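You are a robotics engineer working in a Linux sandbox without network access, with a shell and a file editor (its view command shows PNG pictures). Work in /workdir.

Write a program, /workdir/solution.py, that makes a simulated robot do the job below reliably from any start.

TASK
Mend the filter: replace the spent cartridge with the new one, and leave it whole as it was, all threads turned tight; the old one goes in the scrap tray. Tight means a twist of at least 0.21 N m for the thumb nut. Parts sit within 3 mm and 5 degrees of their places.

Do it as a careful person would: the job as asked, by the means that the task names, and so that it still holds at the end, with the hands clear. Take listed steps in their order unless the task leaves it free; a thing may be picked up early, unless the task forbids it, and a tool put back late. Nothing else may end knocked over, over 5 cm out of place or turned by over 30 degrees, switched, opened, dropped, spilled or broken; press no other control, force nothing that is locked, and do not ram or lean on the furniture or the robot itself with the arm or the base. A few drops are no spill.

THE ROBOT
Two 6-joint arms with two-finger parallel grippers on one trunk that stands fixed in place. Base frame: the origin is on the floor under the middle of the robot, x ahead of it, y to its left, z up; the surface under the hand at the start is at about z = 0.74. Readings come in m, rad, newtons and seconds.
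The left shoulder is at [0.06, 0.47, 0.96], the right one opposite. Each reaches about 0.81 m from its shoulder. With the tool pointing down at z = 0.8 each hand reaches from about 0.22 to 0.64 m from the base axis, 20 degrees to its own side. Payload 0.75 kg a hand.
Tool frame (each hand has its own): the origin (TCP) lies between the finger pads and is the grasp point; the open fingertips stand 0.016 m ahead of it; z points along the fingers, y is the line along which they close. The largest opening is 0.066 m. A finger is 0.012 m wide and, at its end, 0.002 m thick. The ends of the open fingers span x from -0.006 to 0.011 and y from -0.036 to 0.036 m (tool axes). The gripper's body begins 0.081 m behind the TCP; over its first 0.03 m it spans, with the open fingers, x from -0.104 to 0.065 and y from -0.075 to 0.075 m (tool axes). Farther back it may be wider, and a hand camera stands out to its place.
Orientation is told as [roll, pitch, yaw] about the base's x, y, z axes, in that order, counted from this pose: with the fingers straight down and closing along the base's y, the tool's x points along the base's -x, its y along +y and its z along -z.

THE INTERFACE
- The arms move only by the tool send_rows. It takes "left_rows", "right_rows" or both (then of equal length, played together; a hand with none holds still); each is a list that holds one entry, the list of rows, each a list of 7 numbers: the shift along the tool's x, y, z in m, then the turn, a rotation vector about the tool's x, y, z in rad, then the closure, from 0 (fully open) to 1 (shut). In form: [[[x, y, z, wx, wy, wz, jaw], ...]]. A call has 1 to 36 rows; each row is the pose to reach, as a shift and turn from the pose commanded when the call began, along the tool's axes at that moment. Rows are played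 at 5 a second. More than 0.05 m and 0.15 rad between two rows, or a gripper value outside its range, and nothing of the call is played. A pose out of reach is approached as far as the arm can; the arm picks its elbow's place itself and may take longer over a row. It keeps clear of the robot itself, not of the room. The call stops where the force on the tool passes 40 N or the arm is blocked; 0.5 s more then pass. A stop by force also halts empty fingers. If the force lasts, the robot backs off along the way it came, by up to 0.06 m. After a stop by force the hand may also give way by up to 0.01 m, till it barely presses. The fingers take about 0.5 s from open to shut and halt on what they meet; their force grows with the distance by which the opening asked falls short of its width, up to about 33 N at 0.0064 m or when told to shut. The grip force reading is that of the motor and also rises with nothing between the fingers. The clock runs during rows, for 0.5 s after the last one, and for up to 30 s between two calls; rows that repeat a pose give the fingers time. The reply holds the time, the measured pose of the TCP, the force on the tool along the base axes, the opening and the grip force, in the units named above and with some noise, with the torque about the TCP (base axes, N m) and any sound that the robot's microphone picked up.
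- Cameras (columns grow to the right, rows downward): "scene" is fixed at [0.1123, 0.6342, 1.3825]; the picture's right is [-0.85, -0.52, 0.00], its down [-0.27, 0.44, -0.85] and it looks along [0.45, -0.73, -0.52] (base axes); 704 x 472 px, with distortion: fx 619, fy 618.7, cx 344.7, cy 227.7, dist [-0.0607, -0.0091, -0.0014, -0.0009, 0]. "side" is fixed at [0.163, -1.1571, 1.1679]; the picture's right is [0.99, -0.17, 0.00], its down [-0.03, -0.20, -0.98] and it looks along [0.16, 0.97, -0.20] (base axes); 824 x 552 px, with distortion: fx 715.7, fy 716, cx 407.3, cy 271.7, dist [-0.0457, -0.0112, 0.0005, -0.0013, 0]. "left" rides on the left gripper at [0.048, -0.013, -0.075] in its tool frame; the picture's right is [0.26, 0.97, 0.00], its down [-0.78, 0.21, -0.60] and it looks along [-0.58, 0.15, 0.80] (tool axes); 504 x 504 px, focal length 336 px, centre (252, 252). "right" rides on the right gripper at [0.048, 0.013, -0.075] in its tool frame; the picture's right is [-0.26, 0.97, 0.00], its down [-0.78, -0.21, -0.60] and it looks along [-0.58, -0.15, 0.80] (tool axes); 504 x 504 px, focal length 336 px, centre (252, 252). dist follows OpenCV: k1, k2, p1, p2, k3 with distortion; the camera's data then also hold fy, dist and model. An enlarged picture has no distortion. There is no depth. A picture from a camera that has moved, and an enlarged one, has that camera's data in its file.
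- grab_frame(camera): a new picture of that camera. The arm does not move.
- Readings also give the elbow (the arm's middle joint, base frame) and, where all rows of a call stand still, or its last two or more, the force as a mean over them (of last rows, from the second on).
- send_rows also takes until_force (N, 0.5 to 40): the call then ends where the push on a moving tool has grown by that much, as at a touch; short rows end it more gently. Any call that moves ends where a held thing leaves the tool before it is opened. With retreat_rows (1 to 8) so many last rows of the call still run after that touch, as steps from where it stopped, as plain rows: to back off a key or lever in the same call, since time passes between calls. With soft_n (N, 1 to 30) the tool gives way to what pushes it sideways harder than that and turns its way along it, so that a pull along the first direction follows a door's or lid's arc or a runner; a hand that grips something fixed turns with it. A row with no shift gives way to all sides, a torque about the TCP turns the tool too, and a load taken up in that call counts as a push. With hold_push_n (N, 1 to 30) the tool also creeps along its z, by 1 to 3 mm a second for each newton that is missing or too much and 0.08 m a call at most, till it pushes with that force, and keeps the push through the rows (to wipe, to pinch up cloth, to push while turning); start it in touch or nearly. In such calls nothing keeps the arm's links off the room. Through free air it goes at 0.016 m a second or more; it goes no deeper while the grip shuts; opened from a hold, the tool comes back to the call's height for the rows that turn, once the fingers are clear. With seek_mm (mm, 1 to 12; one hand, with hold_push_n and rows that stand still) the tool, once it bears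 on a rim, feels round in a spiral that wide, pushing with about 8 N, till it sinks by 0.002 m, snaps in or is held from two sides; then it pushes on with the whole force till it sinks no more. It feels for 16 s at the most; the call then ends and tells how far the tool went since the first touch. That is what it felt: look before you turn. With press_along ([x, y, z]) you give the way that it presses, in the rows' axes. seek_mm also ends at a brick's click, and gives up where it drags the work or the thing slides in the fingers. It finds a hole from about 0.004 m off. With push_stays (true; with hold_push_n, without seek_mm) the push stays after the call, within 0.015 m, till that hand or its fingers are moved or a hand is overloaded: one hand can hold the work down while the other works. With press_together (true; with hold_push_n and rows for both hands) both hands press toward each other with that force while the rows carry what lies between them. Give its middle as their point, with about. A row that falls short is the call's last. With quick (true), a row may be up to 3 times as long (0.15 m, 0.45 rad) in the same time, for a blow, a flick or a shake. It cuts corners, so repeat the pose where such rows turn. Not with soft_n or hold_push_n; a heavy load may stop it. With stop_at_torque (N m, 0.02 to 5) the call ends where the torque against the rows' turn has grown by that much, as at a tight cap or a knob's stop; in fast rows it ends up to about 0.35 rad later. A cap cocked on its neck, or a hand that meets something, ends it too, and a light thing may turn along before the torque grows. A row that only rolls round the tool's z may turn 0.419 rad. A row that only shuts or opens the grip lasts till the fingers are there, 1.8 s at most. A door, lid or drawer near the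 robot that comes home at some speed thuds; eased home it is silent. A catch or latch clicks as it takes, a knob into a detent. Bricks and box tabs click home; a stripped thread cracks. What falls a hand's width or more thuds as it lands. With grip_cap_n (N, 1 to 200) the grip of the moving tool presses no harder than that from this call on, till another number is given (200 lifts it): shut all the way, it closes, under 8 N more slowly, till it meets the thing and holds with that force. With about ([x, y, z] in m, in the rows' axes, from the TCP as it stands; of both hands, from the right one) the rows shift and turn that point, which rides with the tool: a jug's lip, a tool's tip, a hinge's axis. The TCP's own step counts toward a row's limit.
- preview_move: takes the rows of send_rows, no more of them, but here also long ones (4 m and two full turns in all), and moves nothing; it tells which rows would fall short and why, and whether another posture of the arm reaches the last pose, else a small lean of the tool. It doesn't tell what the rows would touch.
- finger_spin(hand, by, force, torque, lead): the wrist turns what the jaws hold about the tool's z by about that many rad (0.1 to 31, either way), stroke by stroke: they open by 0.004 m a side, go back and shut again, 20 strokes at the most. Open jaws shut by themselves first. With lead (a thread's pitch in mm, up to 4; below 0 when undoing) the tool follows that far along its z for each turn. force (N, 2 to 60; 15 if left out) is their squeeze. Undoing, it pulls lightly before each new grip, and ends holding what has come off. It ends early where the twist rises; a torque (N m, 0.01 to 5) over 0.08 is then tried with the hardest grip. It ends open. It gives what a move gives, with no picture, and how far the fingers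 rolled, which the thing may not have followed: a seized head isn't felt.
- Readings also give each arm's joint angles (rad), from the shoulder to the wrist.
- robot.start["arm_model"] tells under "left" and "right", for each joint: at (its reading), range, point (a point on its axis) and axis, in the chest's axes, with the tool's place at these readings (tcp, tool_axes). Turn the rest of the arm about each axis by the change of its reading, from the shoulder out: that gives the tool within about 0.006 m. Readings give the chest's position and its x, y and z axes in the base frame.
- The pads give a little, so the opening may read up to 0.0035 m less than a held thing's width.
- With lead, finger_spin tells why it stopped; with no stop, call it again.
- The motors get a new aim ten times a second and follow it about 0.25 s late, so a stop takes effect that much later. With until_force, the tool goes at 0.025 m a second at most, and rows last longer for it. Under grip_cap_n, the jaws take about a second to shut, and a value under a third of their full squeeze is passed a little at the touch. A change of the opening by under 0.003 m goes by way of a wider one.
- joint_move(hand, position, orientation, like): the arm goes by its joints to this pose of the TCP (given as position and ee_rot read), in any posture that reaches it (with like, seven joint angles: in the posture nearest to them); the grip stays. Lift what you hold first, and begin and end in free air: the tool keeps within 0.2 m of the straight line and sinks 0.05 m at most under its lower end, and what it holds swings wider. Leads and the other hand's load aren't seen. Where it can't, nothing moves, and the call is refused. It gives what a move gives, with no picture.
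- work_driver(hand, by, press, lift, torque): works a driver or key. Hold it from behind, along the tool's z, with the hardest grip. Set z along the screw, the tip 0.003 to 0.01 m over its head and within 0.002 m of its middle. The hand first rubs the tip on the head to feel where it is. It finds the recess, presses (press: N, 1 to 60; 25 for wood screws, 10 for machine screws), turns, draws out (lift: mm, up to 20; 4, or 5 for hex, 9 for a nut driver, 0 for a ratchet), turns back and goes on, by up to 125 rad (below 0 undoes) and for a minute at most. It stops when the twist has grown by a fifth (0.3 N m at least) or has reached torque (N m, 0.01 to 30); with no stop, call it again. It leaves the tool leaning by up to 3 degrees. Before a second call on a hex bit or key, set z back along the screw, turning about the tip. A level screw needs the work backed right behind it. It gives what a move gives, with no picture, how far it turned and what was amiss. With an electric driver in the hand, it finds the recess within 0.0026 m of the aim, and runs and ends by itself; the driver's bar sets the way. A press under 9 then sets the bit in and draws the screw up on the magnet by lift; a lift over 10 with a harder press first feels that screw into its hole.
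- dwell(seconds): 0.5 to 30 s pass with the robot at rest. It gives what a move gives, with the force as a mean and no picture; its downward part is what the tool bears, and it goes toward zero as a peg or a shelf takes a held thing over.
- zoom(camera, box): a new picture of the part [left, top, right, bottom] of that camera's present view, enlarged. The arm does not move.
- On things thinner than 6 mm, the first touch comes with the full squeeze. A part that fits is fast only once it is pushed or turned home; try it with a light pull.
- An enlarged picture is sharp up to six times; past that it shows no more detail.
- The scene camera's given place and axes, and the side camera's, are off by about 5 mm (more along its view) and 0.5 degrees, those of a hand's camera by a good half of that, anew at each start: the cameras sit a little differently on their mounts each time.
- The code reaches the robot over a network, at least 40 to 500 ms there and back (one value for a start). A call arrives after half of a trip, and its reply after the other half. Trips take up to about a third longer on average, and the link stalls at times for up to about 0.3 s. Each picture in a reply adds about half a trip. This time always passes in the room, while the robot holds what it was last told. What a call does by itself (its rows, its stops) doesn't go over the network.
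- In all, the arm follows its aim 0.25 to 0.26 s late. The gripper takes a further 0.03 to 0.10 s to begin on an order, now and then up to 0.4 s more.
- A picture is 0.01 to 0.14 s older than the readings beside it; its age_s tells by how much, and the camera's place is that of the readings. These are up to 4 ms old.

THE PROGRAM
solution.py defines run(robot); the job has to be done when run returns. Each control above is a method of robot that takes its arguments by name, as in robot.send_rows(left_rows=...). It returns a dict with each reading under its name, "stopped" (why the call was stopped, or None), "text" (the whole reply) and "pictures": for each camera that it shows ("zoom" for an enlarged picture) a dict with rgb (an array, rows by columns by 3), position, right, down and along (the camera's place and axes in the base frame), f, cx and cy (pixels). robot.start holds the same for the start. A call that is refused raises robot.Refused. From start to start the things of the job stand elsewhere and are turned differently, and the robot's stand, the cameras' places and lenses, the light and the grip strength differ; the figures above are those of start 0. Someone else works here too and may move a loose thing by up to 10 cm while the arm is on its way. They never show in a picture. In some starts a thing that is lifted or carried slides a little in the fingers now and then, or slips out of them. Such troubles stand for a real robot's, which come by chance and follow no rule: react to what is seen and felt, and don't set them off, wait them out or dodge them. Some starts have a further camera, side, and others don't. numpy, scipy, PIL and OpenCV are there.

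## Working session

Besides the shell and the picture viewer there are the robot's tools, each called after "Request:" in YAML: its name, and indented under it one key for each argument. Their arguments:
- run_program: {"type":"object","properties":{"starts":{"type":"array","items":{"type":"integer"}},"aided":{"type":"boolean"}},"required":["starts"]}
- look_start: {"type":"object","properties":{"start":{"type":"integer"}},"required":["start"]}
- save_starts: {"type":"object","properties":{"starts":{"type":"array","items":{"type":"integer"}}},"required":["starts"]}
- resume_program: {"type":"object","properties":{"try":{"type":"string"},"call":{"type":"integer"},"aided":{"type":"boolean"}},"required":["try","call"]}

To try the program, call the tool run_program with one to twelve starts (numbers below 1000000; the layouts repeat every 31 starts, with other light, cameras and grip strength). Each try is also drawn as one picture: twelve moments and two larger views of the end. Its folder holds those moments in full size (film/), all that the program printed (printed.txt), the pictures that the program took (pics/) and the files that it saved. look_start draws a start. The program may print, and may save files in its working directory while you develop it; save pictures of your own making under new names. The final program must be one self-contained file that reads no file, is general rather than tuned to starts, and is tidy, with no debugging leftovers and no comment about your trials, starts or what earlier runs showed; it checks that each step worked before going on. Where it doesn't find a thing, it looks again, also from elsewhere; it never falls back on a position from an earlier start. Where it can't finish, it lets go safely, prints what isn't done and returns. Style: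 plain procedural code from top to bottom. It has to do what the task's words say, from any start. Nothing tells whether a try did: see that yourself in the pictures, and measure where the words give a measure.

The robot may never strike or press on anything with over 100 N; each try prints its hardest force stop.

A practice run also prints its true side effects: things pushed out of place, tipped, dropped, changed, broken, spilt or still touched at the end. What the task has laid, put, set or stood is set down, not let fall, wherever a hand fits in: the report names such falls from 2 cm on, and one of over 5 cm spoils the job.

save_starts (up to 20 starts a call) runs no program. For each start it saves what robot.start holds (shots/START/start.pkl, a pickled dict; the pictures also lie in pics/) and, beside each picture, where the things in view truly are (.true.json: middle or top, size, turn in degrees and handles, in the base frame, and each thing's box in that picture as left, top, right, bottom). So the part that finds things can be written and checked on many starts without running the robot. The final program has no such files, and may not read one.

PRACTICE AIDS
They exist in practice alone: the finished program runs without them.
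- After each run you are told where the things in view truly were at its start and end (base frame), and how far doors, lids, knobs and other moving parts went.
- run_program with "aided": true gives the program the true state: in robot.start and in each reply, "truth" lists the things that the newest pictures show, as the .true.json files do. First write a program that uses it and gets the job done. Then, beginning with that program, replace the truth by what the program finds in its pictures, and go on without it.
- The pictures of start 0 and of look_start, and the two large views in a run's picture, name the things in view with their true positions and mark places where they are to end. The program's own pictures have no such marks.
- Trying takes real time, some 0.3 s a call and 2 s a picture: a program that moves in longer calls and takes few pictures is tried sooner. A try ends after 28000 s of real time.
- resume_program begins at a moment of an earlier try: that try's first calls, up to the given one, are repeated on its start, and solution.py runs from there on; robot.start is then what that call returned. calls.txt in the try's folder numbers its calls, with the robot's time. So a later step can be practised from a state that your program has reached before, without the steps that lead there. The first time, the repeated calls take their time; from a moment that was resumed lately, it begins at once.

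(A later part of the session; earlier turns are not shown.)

```bash
cd /workdir; cat > lay.py <<'E'
import pickle,json,glob
for i in range(31):
    s=pickle.load(open(f'shots/{i}/start.pkl','rb'))
    th={}
    for f in glob.glob(f'shots/{i}/pics/*.true.json'):
        for t in json.load(open(f))['things']: th[t['name']]=t
    print(i,list(s['pictures']),s['pictures']['scene']['position'],s['pictures']['scene']['along'],s['pictures']['scene']['rgb'].shape,s['pictures']['scene']['f'],s['pictures']['left']['rgb'].shape,s['pictures']['left']['f'], s['chest position'])
    for n,t in th.items():
        if n=='scrap': continue
        print('    ',n,t.get('centre'),t['size'],t['yaw'],t.get('foot_top_z'))
E
python3 lay.py; python3 -c "import cv2,scipy,numpy,PIL; print(cv2.__version__,scipy.__version__,numpy.__version__)"; python3 -c "import torch"; python3 -c "import matplotlib"; python3 -c "import mujoco"; which gcc g++ cc
```

```text
0 ['scene', 'right', 'left', 'side'] [0.1123 0.6342 1.3825] [ 0.4465 -0.7281 -0.5201] (472, 704, 3) 619.0 (504, 504, 3) 336.0 [-0.0001, -0.0001, 0.9599]
     new cartridge [0.347, 0.113, 0.787] [0.046, 0.046, 0.094] -116.0 [0.74, 0.834]
     filter bell [0.433, 0.02, 0.822] [0.058, 0.058, 0.104] -90.0 [0.77, 0.874]
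     thumb nut [0.433, 0.02, 0.884] [0.032, 0.032, 0.021] -90.0 [0.874, 0.895]
     spent cartridge [0.433, 0.02, 0.817] [0.046, 0.046, 0.094] -90.0 [0.77, 0.864]
     scrap tray [0.423, -0.195, 0.754] [0.15, 0.12, 0.028] -90.0 [0.74, 0.768]
     plunger knob [0.353, 0.375, 0.752] [0.036, 0.036, 0.024] -90.0 [0.74, 0.764]
1 ['scene', 'right', 'left', 'side'] [0.7529 0.2852 1.5844] [-0.4455 -0.3559 -0.8215] (472, 704, 3) 510.1 (504, 504, 3) 336.0 [-0.0001, 0.0001, 0.96]
     new cartridge [0.356, 0.128, 0.787] [0.046, 0.046, 0.094] -97.0 [0.74, 0.834]
     filter bell [0.433, -0.03, 0.822] [0.058, 0.058, 0.104] -90.0 [0.77, 0.874]
     thumb nut [0.433, -0.03, 0.884] [0.032, 0.032, 0.021] -90.0 [0.874, 0.895]
     spent cartridge [0.433, -0.03, 0.817] [0.046, 0.046, 0.094] -90.0 [0.77, 0.864]
     scrap tray [0.423, -0.245, 0.754] [0.15, 0.12, 0.028] -90.0 [0.74, 0.768]
     plunger knob [0.353, 0.42, 0.752] [0.036, 0.036, 0.024] -90.0 [0.74, 0.764]
     locking collar [0.448, 0.42, 0.751] [0.052, 0.052, 0.022] -90.0 [0.74, 0.762]
     spout [0.552, 0.393, 0.787] [0.017, 0.067, 0.083] -90.0 [0.744, 0.829]
2 ['scene', 'right', 'left', 'side'] [0.1567 0.681  1.5154] [ 0.4195 -0.6568 -0.6265] (472, 704, 3) 619.0 (504, 504, 3) 336.0 [0.0001, 0.0001, 0.9598]
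     new cartridge [0.303, 0.061, 0.787] [0.046, 0.046, 0.094] -25.0 [0.74, 0.834]
     filter bell [0.433, 0.07, 0.822] [0.058, 0.058, 0.104] -90.0 [0.77, 0.874]
     thumb nut [0.433, 0.07, 0.884] [0.032, 0.032, 0.021] -90.0 [0.874, 0.895]
     spent cartridge [0.433, 0.07, 0.817] [0.046, 0.046, 0.094] -90.0 [0.77, 0.864]
     scrap tray [0.423, -0.145, 0.754] [0.15, 0.12, 0.028] -90.0 [0.74, 0.768]
3 ['scene', 'right', 'left', 'side'] [ 0.2145 -0.5862  1.4958] [ 0.238   0.6791 -0.6944] (472, 704, 3) 543.3 (504, 504, 3) 336.0 [-0.0001, -0.0001, 0.9601]
     new cartridge [0.508, 0.156, 0.787] [0.046, 0.046, 0.094] -46.0 [0.74, 0.834]
     filter bell [0.433, 0.02, 0.822] [0.058, 0.058, 0.104] -90.0 [0.77, 0.874]
     thumb nut [0.433, 0.02, 0.884] [0.032, 0.032, 0.021] -90.0 [0.874, 0.895]
     spent cartridge [0.433, 0.02, 0.817] [0.046, 0.046, 0.094] -90.0 [0.77, 0.864]
     scrap tray [0.423, -0.195, 0.754] [0.15, 0.12, 0.028] -90.0 [0.74, 0.768]
     plunger knob [0.353, 0.375, 0.752] [0.036, 0.036, 0.024] -90.0 [0.74, 0.764]
4 ['scene', 'right', 'left', 'side'] [ 0.432  -0.4398  1.6114] [ 0.0461  0.5723 -0.8188] (472, 704, 3) 502.0 (504, 504, 3) 336.0 [-0.0, -0.0001, 0.9601]
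     new cartridge [0.478, 0.342, 0.787] [0.046, 0.046, 0.094] 87.0 [0.74, 0.834]
     filter bell [0.483, 0.07, 0.822] [0.058, 0.058, 0.104] -90.0 [0.77, 0.874]
     thumb nut [0.483, 0.07, 0.884] [0.032, 0.032, 0.021] -90.0 [0.874, 0.895]
     spent cartridge [0.483, 0.07, 0.817] [0.046, 0.046, 0.094] -90.0 [0.77, 0.864]
     scrap tray [0.473, -0.145, 0.754] [0.15, 0.12, 0.028] -90.0 [0.74, 0.768]
     plunger knob [0.403, 0.52, 0.752] [0.036, 0.036, 0.024] -90.0 [0.74, 0.764]
     locking collar [0.498, 0.425, 0.751] [0.052, 0.052, 0.022] -90.0 [0.74, 0.762]
     spout [0.602, 0.437, 0.787] [0.017, 0.067, 0.083] -90.0 [0.744, 0.829]
5 ['scene', 'right', 'left', 'side'] [ 0.1007 -0.8648  1.5199] [ 0.2512  0.8173 -0.5185] (472, 704, 3) 619.0 (504, 504, 3) 336.0 [0.0, -0.0001, 0.9601]
     new cartridge [0.449, 0.383, 0.787] [0.046, 0.046, 0.094] 120.0 [0.74, 0.834]
     filter bell [0.433, 0.12, 0.822] [0.058, 0.058, 0.104] -90.0 [0.77, 0.874]
     thumb nut [0.433, 0.12, 0.884] [0.032, 0.032, 0.021] -90.0 [0.874, 0.895]
     spent cartridge [0.433, 0.12, 0.817] [0.046, 0.046, 0.094] -90.0 [0.77, 0.864]
     scrap tray [0.423, -0.095, 0.754] [0.15, 0.12, 0.028] -90.0 [0.74, 0.768]
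     plunger knob [0.353, 0.57, 0.752] [0.036, 0.036, 0.024] -90.0 [0.74, 0.764]
     locking collar [0.448, 0.57, 0.751] [0.052, 0.052, 0.022] -90.0 [0.74, 0.762]
     spout [0.552, 0.543, 0.787] [0.017, 0.067, 0.083] -90.0 [0.744, 0.829]
     leaflet [0.713, 0.194, 0.873] [0.42, 0.193, 0.265] -84.0 [0.74, 1.005]
     spout holder [0.578, 0.515, 0.752] [0.1, 0.048, 0.024] -90.0 [0.74, 0.763]
6 ['scene', 'right', 'left', 'side'] [ 0.071  -0.6983  1.4068] [ 0.3756  0.758  -0.5332] (472, 704, 3) 584.6 (504, 504, 3) 336.0 [-0.0, 0.0001, 0.9601]
     new cartridge [0.298, 0.009, 0.787] [0.046, 0.046, 0.094] -4.0 [0.74, 0.834]
     filter bell [0.433, 0.02, 0.822] [0.058, 0.058, 0.104] -90.0 [0.77, 0.874]
     thumb nut [0.433, 0.02, 0.884] [0.032, 0.032, 0.021] -90.0 [0.874, 0.895]
     spent cartridge [0.433, 0.02, 0.817] [0.046, 0.046, 0.094] -90.0 [0.77, 0.864]
     scrap tray [0.423, -0.195, 0.754] [0.15, 0.12, 0.028] -90.0 [0.74, 0.768]
     plunger knob [0.353, 0.375, 0.752] [0.036, 0.036, 0.024] -90.0 [0.74, 0.764]
     leaflet [0.632, 0.109, 0.873] [0.42, 0.193, 0.265] -90.0 [0.74, 1.005]
7 ['scene', 'right', 'left', 'side'] [0.103  0.9311 1.574 ] [ 0.3221 -0.7661 -0.5562] (472, 704, 3) 619.0 (504, 504, 3) 336.0 [-0.0, 0.0001, 0.9599]
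     new cartridge [0.486, 0.23, 0.787] [0.046, 0.046, 0.094] -64.0 [0.74, 0.834]
     filter bell [0.483, 0.07, 0.822] [0.058, 0.058, 0.104] -90.0 [0.77, 0.874]
     thumb nut [0.483, 0.07, 0.884] [0.032, 0.032, 0.021] -90.0 [0.874, 0.895]
     spent cartridge [0.483, 0.07, 0.817] [0.046, 0.046, 0.094] -90.0 [0.77, 0.864]
     scrap tray [0.473, -0.145, 0.754] [0.15, 0.12, 0.028] -90.0 [0.74, 0.768]
8 ['scene', 'right', 'left', 'side'] [0.14   0.6707 1.3709] [ 0.3805 -0.7175 -0.5834] (472, 704, 3) 619.0 (504, 504, 3) 336.0 [0.0, -0.0, 0.9599]
     new cartridge [0.301, 0.159, 0.787] [0.046, 0.046, 0.094] -8.0 [0.74, 0.834]
     filter bell [0.433, 0.07, 0.822] [0.058, 0.058, 0.104] -90.0 [0.77, 0.874]
     thumb nut [0.433, 0.07, 0.884] [0.032, 0.032, 0.021] -90.0 [0.874, 0.895]
     spent cartridge [0.433, 0.07, 0.817] [0.046, 0.046, 0.094] -90.0 [0.77, 0.864]
     scrap tray [0.423, -0.145, 0.754] [0.15, 0.12, 0.028] -90.0 [0.74, 0.768]
     plunger knob [0.353, 0.425, 0.752] [0.036, 0.036, 0.024] -90.0 [0.74, 0.764]
     locking collar [0.448, 0.425, 0.751] [0.052, 0.052, 0.022] -90.0 [0.74, 0.762]
9 ['scene', 'right', 'left', 'side'] [ 0.397  -0.6064  1.498 ] [-0.0231  0.6933 -0.7203] (472, 704, 3) 510.3 (504, 504, 3) 336.0 [-0.0, -0.0001, 0.9599]
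     new cartridge [0.416, 0.219, 0.787] [0.046, 0.046, 0.094] 23.0 [0.74, 0.834]
     filter bell [0.433, 0.02, 0.822] [0.058, 0.058, 0.104] -90.0 [0.77, 0.874]
     thumb nut [0.433, 0.02, 0.884] [0.032, 0.032, 0.021] -90.0 [0.874, 0.895]
     spent cartridge [0.433, 0.02, 0.817] [0.046, 0.046, 0.094] -90.0 [0.77, 0.864]
     scrap tray [0.423, -0.195, 0.754] [0.15, 0.12, 0.028] -90.0 [0.74, 0.768]
     plunger knob [0.353, 0.47, 0.752] [0.036, 0.036, 0.024] -90.0 [0.74, 0.764]
     locking collar [0.448, 0.375, 0.751] [0.052, 0.052, 0.022] -90.0 [0.74, 0.762]
     spout [0.552, 0.387, 0.787] [0.017, 0.067, 0.083] -90.0 [0.744, 0.829]
     leaflet [0.705, -0.067, 0.873] [0.42, 0.193, 0.265] -95.0 [0.74, 1.005]
10 ['scene', 'right', 'left', 'side'] [ 0.1653 -0.6252  1.3506] [ 0.3416  0.7983 -0.4961] (472, 704, 3) 552.1 (504, 504, 3) 336.0 [-0.0001, -0.0, 0.9603]
     new cartridge [0.365, 0.227, 0.787] [0.046, 0.046, 0.094] 73.0 [0.74, 0.834]
     filter bell [0.433, 0.12, 0.822] [0.058, 0.058, 0.104] -90.0 [0.77, 0.874]
     thumb nut [0.433, 0.12, 0.884] [0.032, 0.032, 0.021] -90.0 [0.874, 0.895]
     spent cartridge [0.433, 0.12, 0.817] [0.046, 0.046, 0.094] -90.0 [0.77, 0.864]
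     scrap tray [0.423, -0.095, 0.754] [0.15, 0.12, 0.028] -90.0 [0.74, 0.768]
     plunger knob [0.353, 0.475, 0.752] [0.036, 0.036, 0.024] -90.0 [0.74, 0.764]
     locking collar [0.448, 0.475, 0.751] [0.052, 0.052, 0.022] -90.0 [0.74, 0.762]
     leaflet [0.644, 0.055, 0.873] [0.42, 0.193, 0.265] -90.0 [0.74, 1.005]
     spout [0.552, 0.487, 0.787] [0.017, 0.067, 0.083] -90.0 [0.744, 0.829]
11 ['scene', 'right', 'left', 'side'] [-0.4297  0.5759  1.5527] [ 0.7026 -0.5228 -0.4828] (472, 704, 3) 619.0 (504, 504, 3) 336.0 [0.0, -0.0, 0.9599]
     new cartridge [0.55, 0.225, 0.787] [0.046, 0.046, 0.094] 12.0 [0.74, 0.834]
     filter bell [0.433, 0.02, 0.822] [0.058, 0.058, 0.104] -90.0 [0.77, 0.874]
     thumb nut [0.433, 0.02, 0.884] [0.032, 0.032, 0.021] -90.0 [0.874, 0.895]
     spent cartridge [0.433, 0.02, 0.817] [0.046, 0.046, 0.094] -90.0 [0.77, 0.864]
     plunger knob [0.353, 0.47, 0.752] [0.036, 0.036, 0.024] -90.0 [0.74, 0.764]
     scrap tray [0.423, -0.195, 0.754] [0.15, 0.12, 0.028] -90.0 [0.74, 0.768]
     locking collar [0.448, 0.47, 0.751] [0.052, 0.052, 0.022] -90.0 [0.74, 0.762]
     spout [0.552, 0.387, 0.787] [0.017, 0.067, 0.083] -90.0 [0.744, 0.829]
     leaflet [0.63, -0.051, 0.873] [0.42, 0.193, 0.265] -80.0 [0.74, 1.005]
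12 ['scene', 'right', 'left', 'side'] [ 0.7695 -0.3819  1.5946] [-0.4235  0.4619 -0.7793] (472, 704, 3) 497.3 (504, 504, 3) 336.0 [-0.0001, 0.0002, 0.9599]
     new cartridge [0.317, 0.26, 0.787] [0.046, 0.046, 0.094] -26.0 [0.74, 0.834]
     filter bell [0.433, 0.02, 0.822] [0.058, 0.058, 0.104] -90.0 [0.77, 0.874]
     thumb nut [0.433, 0.02, 0.884] [0.032, 0.032, 0.021] -90.0 [0.874, 0.895]
     spent cartridge [0.433, 0.02, 0.817] [0.046, 0.046, 0.094] -90.0 [0.77, 0.864]
     plunger knob [0.353, 0.47, 0.752] [0.036, 0.036, 0.024] -90.0 [0.74, 0.764]
     scrap tray [0.423, -0.195, 0.754] [0.15, 0.12, 0.028] -90.0 [0.74, 0.768]
     locking collar [0.448, 0.47, 0.751] [0.052, 0.052, 0.022] -90.0 [0.74, 0.762]
     spout [0.552, 0.387, 0.787] [0.017, 0.067, 0.083] -90.0 [0.744, 0.829]
     leaflet [0.676, 0.112, 0.873] [0.42, 0.193, 0.265] -97.0 [0.74, 1.005]
13 ['scene', 'right', 'left', 'side'] [0.0567 0.9336 1.6943] [ 0.2914 -0.6797 -0.6731] (472, 704, 3) 619.0 (504, 504, 3) 336.0 [0.0001, -0.0, 0.96]
     new cartridge [0.367, 0.301, 0.787] [0.046, 0.046, 0.094] 40.0 [0.74, 0.834]
     filter bell [0.433, 0.12, 0.822] [0.058, 0.058, 0.104] -90.0 [0.77, 0.874]
     thumb nut [0.433, 0.12, 0.884] [0.032, 0.032, 0.021] -90.0 [0.874, 0.895]
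     spent cartridge [0.433, 0.12, 0.817] [0.046, 0.046, 0.094] -90.0 [0.77, 0.864]
     scrap tray [0.423, -0.095, 0.754] [0.15, 0.12, 0.028] -90.0 [0.74, 0.768]
14 ['scene', 'right', 'left', 'side'] [0.718  0.3966 1.6033] [-0.3481 -0.4721 -0.8099] (472, 704, 3) 533.6 (504, 504, 3) 336.0 [0.0001, -0.0, 0.96]
     new cartridge [0.43, 0.226, 0.787] [0.046, 0.046, 0.094] 13.0 [0.74, 0.834]
     filter bell [0.433, 0.02, 0.822] [0.058, 0.058, 0.104] -90.0 [0.77, 0.874]
     thumb nut [0.433, 0.02, 0.884] [0.032, 0.032, 0.021] -90.0 [0.874, 0.895]
     spent cartridge [0.433, 0.02, 0.817] [0.046, 0.046, 0.094] -90.0 [0.77, 0.864]
     scrap tray [0.423, -0.195, 0.754] [0.15, 0.12, 0.028] -90.0 [0.74, 0.768]
     plunger knob [0.353, 0.375, 0.752] [0.036, 0.036, 0.024] -90.0 [0.74, 0.764]
15 ['scene', 'right', 'left', 'side'] [0.1426 0.5297 1.4525] [ 0.2334 -0.7505 -0.6183] (472, 704, 3) 619.0 (504, 504, 3) 336.0 [-0.0, 0.0001, 0.9598]
     new cartridge [0.316, -0.026, 0.787] [0.046, 0.046, 0.094] 99.0 [0.74, 0.834]
     filter bell [0.433, 0.02, 0.822] [0.058, 0.058, 0.104] -90.0 [0.77, 0.874]
     thumb nut [0.433, 0.02, 0.884] [0.032, 0.032, 0.021] -90.0 [0.874, 0.895]
     spent cartridge [0.433, 0.02, 0.817] [0.046, 0.046, 0.094] -90.0 [0.77, 0.864]
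     scrap tray [0.423, -0.195, 0.754] [0.15, 0.12, 0.028] -90.0 [0.74, 0.768]
     leaflet [0.65, -0.043, 0.873] [0.42, 0.193, 0.265] -88.0 [0.74, 1.005]
     plunger knob [0.353, 0.375, 0.752] [0.036, 0.036, 0.024] -90.0 [0.74, 0.764]
16 ['scene', 'right', 'left', 'side'] [0.3104 0.6252 1.5182] [ 0.2197 -0.6596 -0.7188] (472, 704, 3) 608.7 (504, 504, 3) 336.0 [0.0002, -0.0, 0.9601]
     new cartridge [0.472, 0.258, 0.787] [0.046, 0.046, 0.094] 108.0 [0.74, 0.834]
     filter bell [0.483, 0.07, 0.822] [0.058, 0.058, 0.104] -90.0 [0.77, 0.874]
     thumb nut [0.483, 0.07, 0.884] [0.032, 0.032, 0.021] -90.0 [0.874, 0.895]
     spent cartridge [0.483, 0.07, 0.817] [0.046, 0.046, 0.094] -90.0 [0.77, 0.864]
     scrap tray [0.473, -0.145, 0.754] [0.15, 0.12, 0.028] -90.0 [0.74, 0.768]
     plunger knob [0.403, 0.425, 0.752] [0.036, 0.036, 0.024] -90.0 [0.74, 0.764]
17 ['scene', 'right', 'left', 'side'] [0.4584 0.6458 1.5494] [-0.0582 -0.6642 -0.7453] (472, 704, 3) 613.1 (504, 504, 3) 336.0 [0.0, -0.0002, 0.9601]
     new cartridge [0.411, 0.248, 0.787] [0.046, 0.046, 0.094] 15.0 [0.74, 0.834]
     filter bell [0.483, 0.07, 0.822] [0.058, 0.058, 0.104] -90.0 [0.77, 0.874]
     thumb nut [0.483, 0.07, 0.884] [0.032, 0.032, 0.021] -90.0 [0.874, 0.895]
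     spent cartridge [0.483, 0.07, 0.817] [0.046, 0.046, 0.094] -90.0 [0.77, 0.864]
     scrap tray [0.473, -0.145, 0.754] [0.15, 0.12, 0.028] -90.0 [0.74, 0.768]
18 ['scene', 'right', 'left', 'side'] [-0.5215 -0.7049  1.6244] [ 0.6613  0.529  -0.5319] (472, 704, 3) 619.0 (504, 504, 3) 336.0 [0.0001, -0.0001, 0.9601]
     new cartridge [0.281, 0.051, 0.787] [0.046, 0.046, 0.094] 34.0 [0.74, 0.834]
     filter bell [0.383, -0.08, 0.822] [0.058, 0.058, 0.104] -90.0 [0.77, 0.874]
     thumb nut [0.383, -0.08, 0.884] [0.032, 0.032, 0.021] -90.0 [0.874, 0.895]
     spent cartridge [0.383, -0.08, 0.817] [0.046, 0.046, 0.094] -90.0 [0.77, 0.864]
     scrap tray [0.373, -0.295, 0.754] [0.15, 0.12, 0.028] -90.0 [0.74, 0.768]
     plunger knob [0.303, 0.275, 0.752] [0.036, 0.036, 0.024] -90.0 [0.74, 0.764]
     locking collar [0.398, 0.275, 0.751] [0.052, 0.052, 0.022] -90.0 [0.74, 0.762]
     spout [0.502, 0.287, 0.787] [0.017, 0.067, 0.083] -90.0 [0.744, 0.829]
19 ['scene', 'right', 'left', 'side'] [ 0.7463 -0.3714  1.5897] [-0.4472  0.3802 -0.8096] (472, 704, 3) 511.0 (504, 504, 3) 336.0 [-0.0002, -0.0, 0.9599]
     new cartridge [0.332, 0.075, 0.787] [0.046, 0.046, 0.094] 86.0 [0.74, 0.834]
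     filter bell [0.383, -0.08, 0.822] [0.058, 0.058, 0.104] -90.0 [0.77, 0.874]
     thumb nut [0.383, -0.08, 0.884] [0.032, 0.032, 0.021] -90.0 [0.874, 0.895]
     spent cartridge [0.383, -0.08, 0.817] [0.046, 0.046, 0.094] -90.0 [0.77, 0.864]
     scrap tray [0.373, -0.295, 0.754] [0.15, 0.12, 0.028] -90.0 [0.74, 0.768]
     leaflet [0.617, -0.075, 0.873] [0.42, 0.193, 0.265] -91.0 [0.74, 1.005]
     plunger knob [0.303, 0.37, 0.752] [0.036, 0.036, 0.024] -90.0 [0.74, 0.764]
     locking collar [0.398, 0.275, 0.751] [0.052, 0.052, 0.022] -90.0 [0.74, 0.762]
     spout [0.502, 0.287, 0.787] [0.017, 0.067, 0.083] -90.0 [0.744, 0.829]
     shipping label [0.481, -0.642, 0.815] [0.064, 0.1, 0.0] -90.0 [0.814, 0.816]
20 ['scene', 'right', 'left', 'side'] [ 0.3668 -0.5907  1.545 ] [ 0.0226  0.6883 -0.7251] (472, 704, 3) 551.0 (504, 504, 3) 336.0 [0.0001, 0.0, 0.9599]
     new cartridge [0.299, 0.228, 0.787] [0.046, 0.046, 0.094] -2.0 [0.74, 0.834]
     filter bell [0.433, 0.07, 0.822] [0.058, 0.058, 0.104] -90.0 [0.77, 0.874]
     thumb nut [0.433, 0.07, 0.884] [0.032, 0.032, 0.021] -90.0 [0.874, 0.895]
     spent cartridge [0.433, 0.07, 0.817] [0.046, 0.046, 0.094] -90.0 [0.77, 0.864]
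     scrap tray [0.423, -0.145, 0.754] [0.15, 0.12, 0.028] -90.0 [0.74, 0.768]
     plunger knob [0.353, 0.425, 0.752] [0.036, 0.036, 0.024] -90.0 [0.74, 0.764]
21 ['scene', 'right', 'left', 'side'] [0.1826 0.5523 1.5409] [ 0.2084 -0.6435 -0.7366] (472, 704, 3) 619.0 (504, 504, 3) 336.0 [-0.0001, 0.0, 0.9601]
     new cartridge [0.336, 0.043, 0.787] [0.046, 0.046, 0.094] -139.0 [0.74, 0.834]
     filter bell [0.433, 0.12, 0.822] [0.058, 0.058, 0.104] -90.0 [0.77, 0.874]
     thumb nut [0.433, 0.12, 0.884] [0.032, 0.032, 0.021] -90.0 [0.874, 0.895]
     spent cartridge [0.433, 0.12, 0.817] [0.046, 0.046, 0.094] -90.0 [0.77, 0.864]
     scrap tray [0.423, -0.095, 0.754] [0.15, 0.12, 0.028] -90.0 [0.74, 0.768]
     leaflet [0.687, 0.034, 0.873] [0.42, 0.193, 0.265] -90.0 [0.74, 1.005]
     plunger knob [0.353, 0.475, 0.752] [0.036, 0.036, 0.024] -90.0 [0.74, 0.764]
22 ['scene', 'right', 'left', 'side'] [0.2728 0.77   1.3868] [ 0.1942 -0.8358 -0.5136] (472, 704, 3) 619.0 (504, 504, 3) 336.0 [-0.0001, -0.0, 0.9599]
     new cartridge [0.378, 0.058, 0.787] [0.046, 0.046, 0.094] 73.0 [0.74, 0.834]
     filter bell [0.483, 0.07, 0.822] [0.058, 0.058, 0.104] -90.0 [0.77, 0.874]
     thumb nut [0.483, 0.07, 0.884] [0.032, 0.032, 0.021] -90.0 [0.874, 0.895]
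     spent cartridge [0.483, 0.07, 0.817] [0.046, 0.046, 0.094] -90.0 [0.77, 0.864]
     scrap tray [0.473, -0.145, 0.754] [0.15, 0.12, 0.028] -90.0 [0.74, 0.768]
     plunger knob [0.403, 0.425, 0.752] [0.036, 0.036, 0.024] -90.0 [0.74, 0.764]
23 ['scene', 'right', 'left', 'side'] [0.1884 0.7699 1.765 ] [ 0.2008 -0.6808 -0.7044] (472, 704, 3) 619.0 (504, 504, 3) 336.0 [-0.0001, 0.0, 0.9599]
     new cartridge [0.454, 0.131, 0.787] [0.046, 0.046, 0.094] -180.0 [0.74, 0.834]
     filter bell [0.433, -0.03, 0.822] [0.058, 0.058, 0.104] -90.0 [0.77, 0.874]
     thumb nut [0.433, -0.03, 0.884] [0.032, 0.032, 0.021] -90.0 [0.874, 0.895]
     spent cartridge [0.433, -0.03, 0.817] [0.046, 0.046, 0.094] -90.0 [0.77, 0.864]
     scrap tray [0.423, -0.245, 0.754] [0.15, 0.12, 0.028] -90.0 [0.74, 0.768]
     plunger knob [0.353, 0.325, 0.752] [0.036, 0.036, 0.024] -90.0 [0.74, 0.764]
24 ['scene', 'right', 'left', 'side'] [0.2658 0.6037 1.432 ] [ 0.1413 -0.7752 -0.6157] (472, 704, 3) 535.9 (504, 504, 3) 336.0 [-0.0002, -0.0002, 0.9602]
     new cartridge [0.338, 0.181, 0.787] [0.046, 0.046, 0.094] -112.0 [0.74, 0.834]
     filter bell [0.383, -0.08, 0.822] [0.058, 0.058, 0.104] -90.0 [0.77, 0.874]
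     thumb nut [0.383, -0.08, 0.884] [0.032, 0.032, 0.021] -90.0 [0.874, 0.895]
     spent cartridge [0.383, -0.08, 0.817] [0.046, 0.046, 0.094] -90.0 [0.77, 0.864]
     scrap tray [0.373, -0.295, 0.754] [0.15, 0.12, 0.028] -90.0 [0.74, 0.768]
     plunger knob [0.303, 0.37, 0.752] [0.036, 0.036, 0.024] -90.0 [0.74, 0.764]
     locking collar [0.398, 0.275, 0.751] [0.052, 0.052, 0.022] -90.0 [0.74, 0.762]
     spout [0.502, 0.287, 0.787] [0.017, 0.067, 0.083] -90.0 [0.744, 0.829]
25 ['scene', 'right', 'left', 'side'] [-0.2251  0.4009  1.3733] [ 0.6362 -0.5431 -0.5479] (472, 704, 3) 619.0 (504, 504, 3) 336.0 [-0.0001, 0.0, 0.9601]
     new cartridge [0.327, 0.166, 0.787] [0.046, 0.046, 0.094] -62.0 [0.74, 0.834]
     filter bell [0.433, 0.02, 0.822] [0.058, 0.058, 0.104] -90.0 [0.77, 0.874]
     thumb nut [0.433, 0.02, 0.884] [0.032, 0.032, 0.021] -90.0 [0.874, 0.895]
     spent cartridge [0.433, 0.02, 0.817] [0.046, 0.046, 0.094] -90.0 [0.77, 0.864]
     scrap tray [0.423, -0.195, 0.754] [0.15, 0.12, 0.028] -90.0 [0.74, 0.768]
     leaflet [0.635, -0.054, 0.873] [0.42, 0.193, 0.265] -81.0 [0.74, 1.005]
     plunger knob [0.353, 0.375, 0.752] [0.036, 0.036, 0.024] -90.0 [0.74, 0.764]
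26 ['scene', 'right', 'left', 'side'] [ 0.0521 -0.8788  1.6746] [ 0.2591  0.7448 -0.6149] (472, 704, 3) 619.0 (504, 504, 3) 336.0 [0.0, -0.0001, 0.96]
     new cartridge [0.335, 0.268, 0.787] [0.046, 0.046, 0.094] -102.0 [0.74, 0.834]
     filter bell [0.433, 0.07, 0.822] [0.058, 0.058, 0.104] -90.0 [0.77, 0.874]
     thumb nut [0.433, 0.07, 0.884] [0.032, 0.032, 0.021] -90.0 [0.874, 0.895]
     spent cartridge [0.433, 0.07, 0.817] [0.046, 0.046, 0.094] -90.0 [0.77, 0.864]
     scrap tray [0.423, -0.145, 0.754] [0.15, 0.12, 0.028] -90.0 [0.74, 0.768]
     plunger knob [0.353, 0.425, 0.752] [0.036, 0.036, 0.024] -90.0 [0.74, 0.764]
     locking collar [0.448, 0.425, 0.751] [0.052, 0.052, 0.022] -90.0 [0.74, 0.762]
27 ['scene', 'right', 'left', 'side'] [0.0169 0.8944 1.6507] [ 0.2717 -0.7627 -0.5869] (472, 704, 3) 619.0 (504, 504, 3) 336.0 [0.0, -0.0001, 0.9602]
     new cartridge [0.286, 0.105, 0.787] [0.046, 0.046, 0.094] -8.0 [0.74, 0.834]
     filter bell [0.433, 0.02, 0.822] [0.058, 0.058, 0.104] -90.0 [0.77, 0.874]
     thumb nut [0.433, 0.02, 0.884] [0.032, 0.032, 0.021] -90.0 [0.874, 0.895]
     spent cartridge [0.433, 0.02, 0.817] [0.046, 0.046, 0.094] -90.0 [0.77, 0.864]
     scrap tray [0.423, -0.195, 0.754] [0.15, 0.12, 0.028] -90.0 [0.74, 0.768]
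     plunger knob [0.353, 0.375, 0.752] [0.036, 0.036, 0.024] -90.0 [0.74, 0.764]
     leaflet [0.661, 0.043, 0.873] [0.42, 0.193, 0.265] -90.0 [0.74, 1.005]
     locking collar [0.448, 0.375, 0.751] [0.052, 0.052, 0.022] -90.0 [0.74, 0.762]
     spout [0.552, 0.387, 0.787] [0.017, 0.067, 0.083] -90.0 [0.744, 0.829]
28 ['scene', 'right', 'left', 'side'] [ 0.483  -0.6162  1.5432] [-0.0747  0.6685 -0.74  ] (472, 704, 3) 536.9 (504, 504, 3) 336.0 [-0.0002, 0.0001, 0.96]
     new cartridge [0.333, 0.226, 0.787] [0.046, 0.046, 0.094] 100.0 [0.74, 0.834]
     filter bell [0.433, 0.02, 0.822] [0.058, 0.058, 0.104] -90.0 [0.77, 0.874]
     thumb nut [0.433, 0.02, 0.884] [0.032, 0.032, 0.021] -90.0 [0.874, 0.895]
     spent cartridge [0.433, 0.02, 0.817] [0.046, 0.046, 0.094] -90.0 [0.77, 0.864]
     plunger knob [0.353, 0.47, 0.752] [0.036, 0.036, 0.024] -90.0 [0.74, 0.764]
     locking collar [0.448, 0.47, 0.751] [0.052, 0.052, 0.022] -90.0 [0.74, 0.762]
     spout [0.552, 0.443, 0.787] [0.017, 0.067, 0.083] -90.0 [0.744, 0.829]
     scrap tray [0.423, -0.195, 0.754] [0.15, 0.12, 0.028] -90.0 [0.74, 0.768]
     spout holder [0.578, 0.415, 0.752] [0.1, 0.048, 0.024] -90.0 [0.74, 0.763]
29 ['scene', 'right', 'left', 'side'] [ 0.1688 -0.5179  1.623 ] [ 0.2735  0.5326 -0.8009] (472, 704, 3) 602.0 (504, 504, 3) 336.0 [-0.0, 0.0002, 0.9603]
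     new cartridge [0.521, 0.143, 0.787] [0.046, 0.046, 0.094] -150.0 [0.74, 0.834]
     filter bell [0.433, -0.03, 0.822] [0.058, 0.058, 0.104] -90.0 [0.77, 0.874]
     thumb nut [0.433, -0.03, 0.884] [0.032, 0.032, 0.021] -90.0 [0.874, 0.895]
     spent cartridge [0.433, -0.03, 0.817] [0.046, 0.046, 0.094] -90.0 [0.77, 0.864]
     plunger knob [0.353, 0.325, 0.752] [0.036, 0.036, 0.024] -90.0 [0.74, 0.764]
     scrap tray [0.423, -0.245, 0.754] [0.15, 0.12, 0.028] -90.0 [0.74, 0.768]
     locking collar [0.448, 0.325, 0.751] [0.052, 0.052, 0.022] -90.0 [0.74, 0.762]
30 ['scene', 'right', 'left', 'side'] [0.3162 0.7014 1.5235] [ 0.189  -0.7057 -0.6829] (472, 704, 3) 619.0 (504, 504, 3) 336.0 [-0.0002, 0.0001, 0.96]
     new cartridge [0.444, 0.224, 0.787] [0.046, 0.046, 0.094] 38.0 [0.74, 0.834]
     filter bell [0.483, 0.07, 0.822] [0.058, 0.058, 0.104] -90.0 [0.77, 0.874]
     thumb nut [0.483, 0.07, 0.884] [0.032, 0.032, 0.021] -90.0 [0.874, 0.895]
     spent cartridge [0.483, 0.07, 0.817] [0.046, 0.046, 0.094] -90.0 [0.77, 0.864]
     plunger knob [0.403, 0.52, 0.752] [0.036, 0.036, 0.024] -90.0 [0.74, 0.764]
     locking collar [0.498, 0.52, 0.751] [0.052, 0.052, 0.022] -90.0 [0.74, 0.762]
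     scrap tray [0.473, -0.145, 0.754] [0.15, 0.12, 0.028] -90.0 [0.74, 0.768]
     spout [0.602, 0.437, 0.787] [0.017, 0.067, 0.083] -90.0 [0.744, 0.829]
     leaflet [0.744, 0.173, 0.873] [0.42, 0.193, 0.265] -101.0 [0.74, 1.005]
4.12.0 1.16.1 2.3.5Traceback (most recent call last):
  File "<string>", line 1, in <module>
    import torch
ModuleNotFoundError: No module named 'torch'
Traceback (most recent call last):
  File "<string>", line 1, in <module>
    import matplotlib
ModuleNotFoundError: No module named 'matplotlib'
which: no gcc in (/usr/local/sbin:/usr/local/bin:/usr/sbin:/usr/bin:/sbin:/bin)
which: no g++ in (/usr/local/sbin:/usr/local/bin:/usr/sbin:/usr/bin:/sbin:/bin)
which: no cc in (/usr/local/sbin:/usr/local/bin:/usr/sbin:/usr/bin:/sbin:/bin)
```

```bash
cd /workdir; mkdir -p v; cat > mont.py <<'E'
import pickle,cv2,numpy as np,sys
cam=sys.argv[1]; ids=[int(a) for a in sys.argv[3:]]
ims=[]
for i in ids:
    s=pickle.load(open(f'shots/{i}/start.pkl','rb'))
    im=cv2.resize(s['pictures'][cam]['rgb'][:,:,::-1].copy(),None,fx=0.7,fy=0.7,interpolation=cv2.INTER_AREA)
    cv2.putText(im,str(i),(5,20),0,0.7,(0,255,255),2); ims.append(im)
while len(ims)%4: ims.append(ims[0]*0)
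cv2.imwrite(sys.argv[2],np.vstack([np.hstack(ims[k:k+4]) for k in range(0,len(ims),4)]))
E
python3 mont.py scene v/a.png $(seq 0 15); python3 mont.py scene v/b.png $(seq 16 30)
```

```text
(no output)
```

View /workdir/v/a.png

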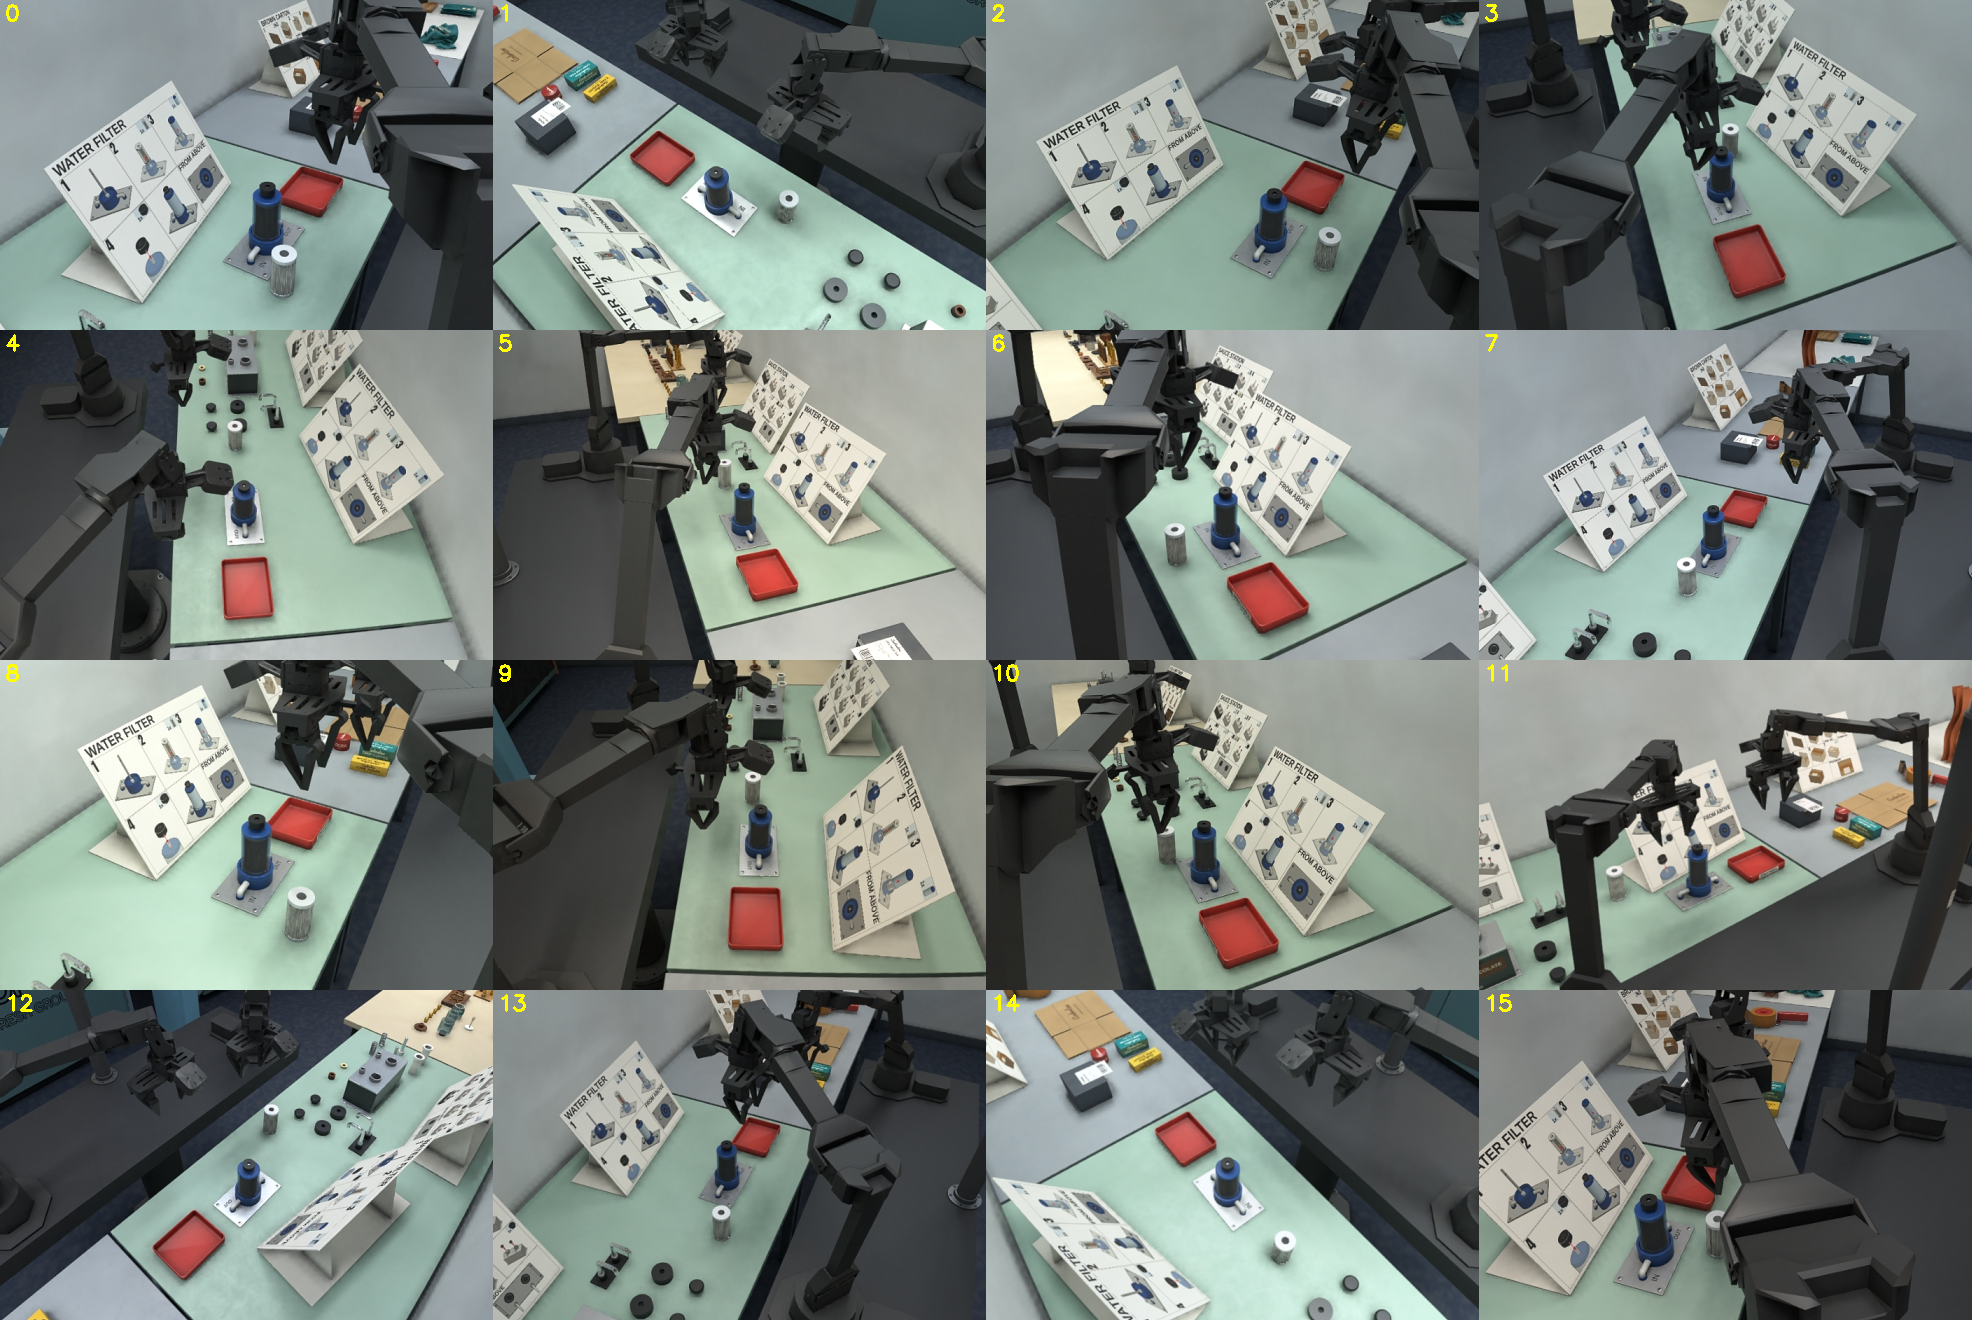

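View /workdir/v/b.png

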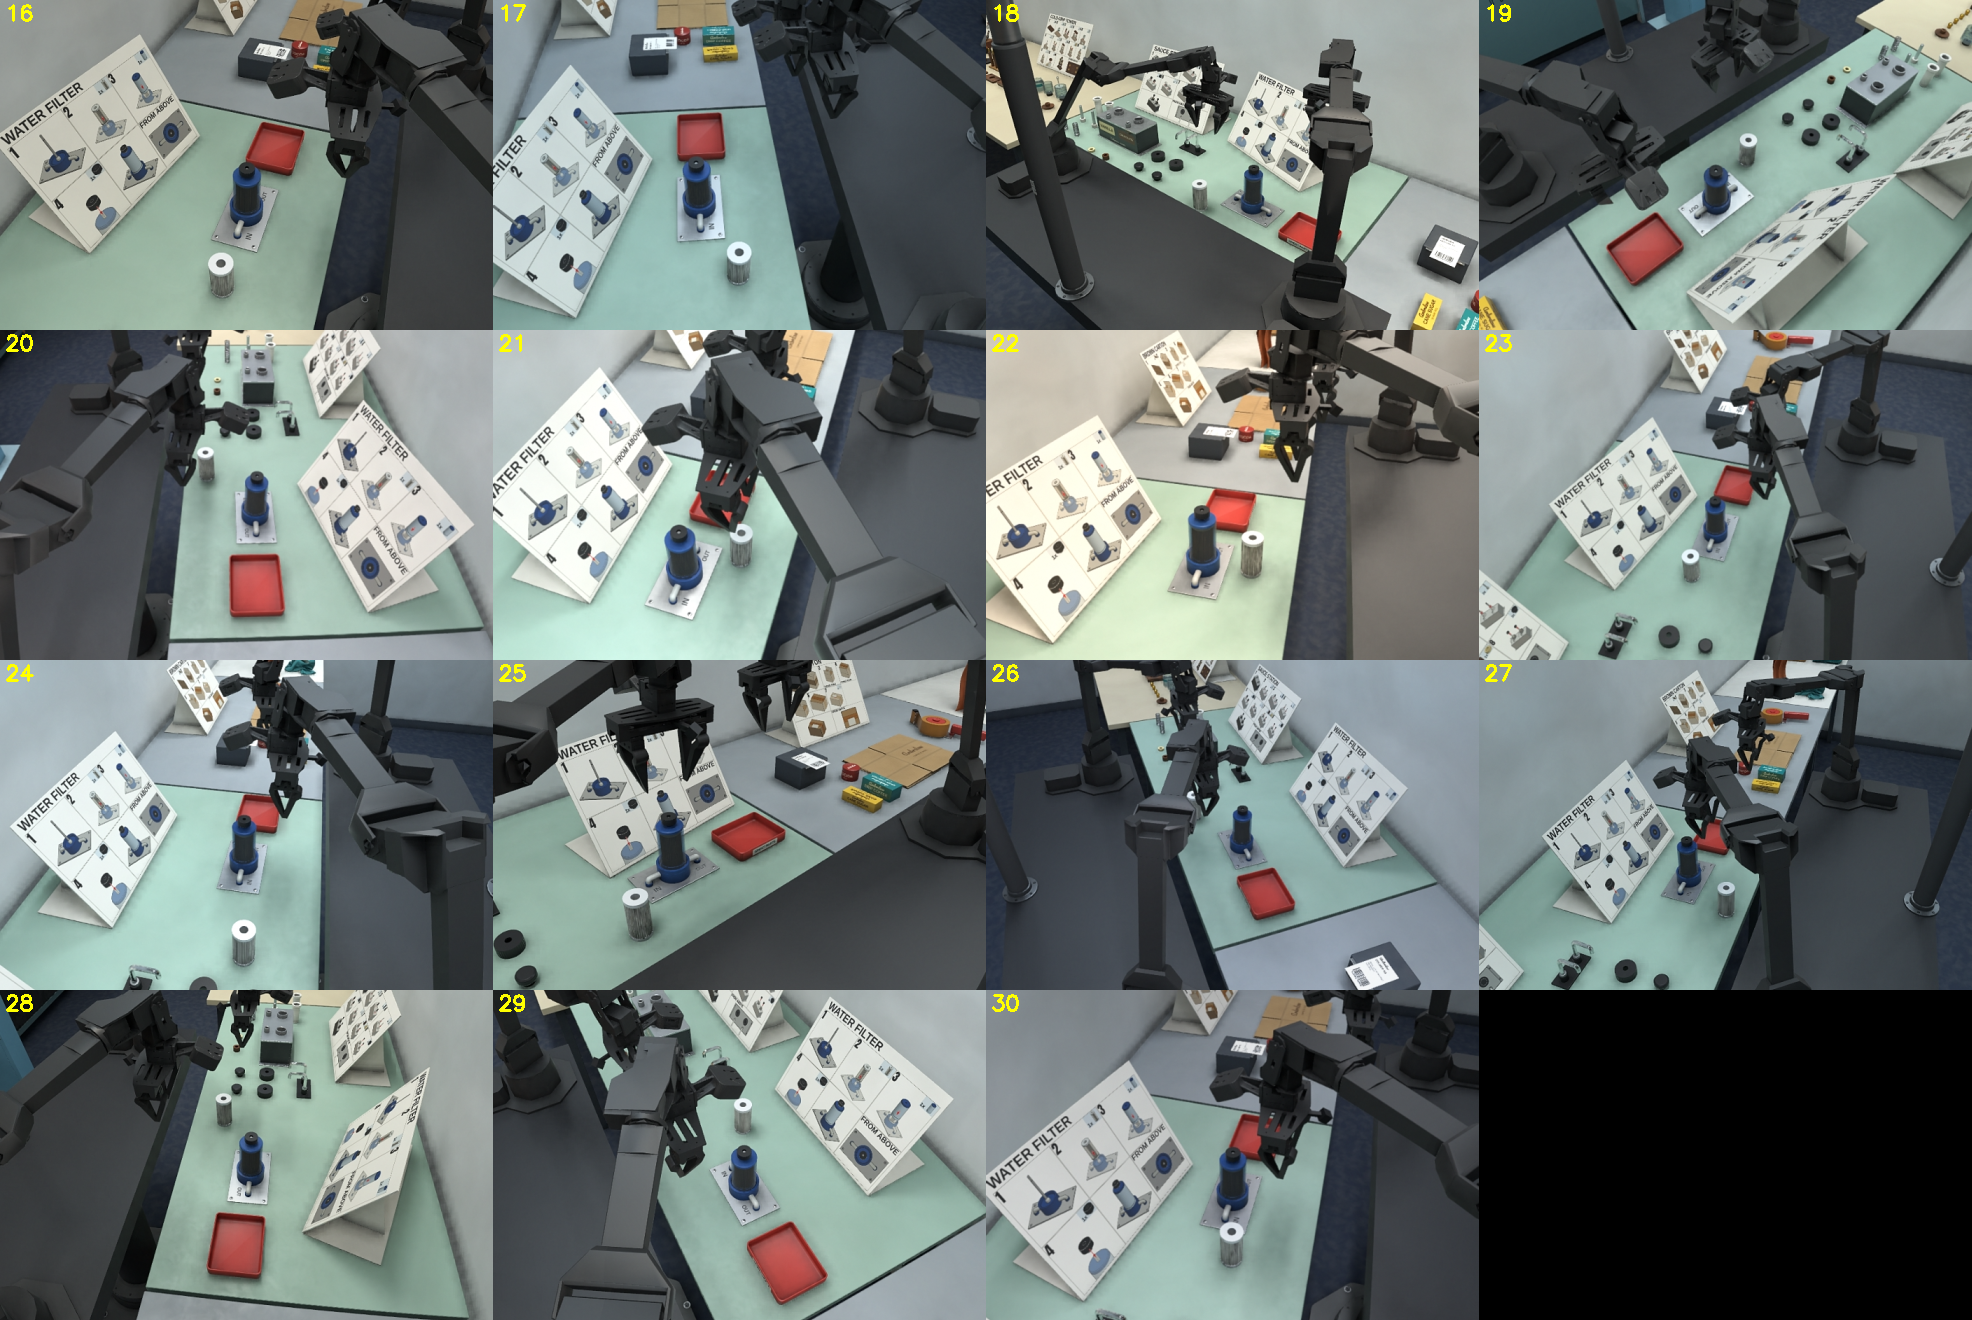

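```bash
cd /workdir; cat > solution.py <<'E'
import numpy as np, cv2
def run(robot):
    print([a for a in dir(robot) if not a.startswith('_')])
    r=robot.zoom(camera='scene',box=[60,110,340,440]); print(r['text']); print({k:(v if k!='rgb' else v.shape) for k,v in r['pictures']['zoom'].items()})
    r=robot.zoom(camera='scene',box=[320,250,460,430])
    r=robot.zoom(camera='side',box=[365,275,505,390])
    r=robot.zoom(camera='left',box=[0,260,330,504]); print({k:(v if k!='rgb' else v.shape) for k,v in r['pictures']['zoom'].items()})
    r=robot.zoom(camera='left',box=[180,100,270,190])
    r=robot.send_rows(left_rows=[[[0,0,0.01*i,0,0,0,0] for i in range(1,6)]]); print(r['text']); print(r.keys(), r['pictures'].keys())
    print(r.get('truth'))
    r=robot.preview_move(left_rows=[[[0,0,0.1*i,0,0,0,0] for i in range(1,9)]]); print(r)
    r=robot.grab_frame(camera='left'); print(r['text'],r.keys())
    r=robot.dwell(seconds=0.5); print(r['text'],r.keys())
E
```

```text
(no output)
```

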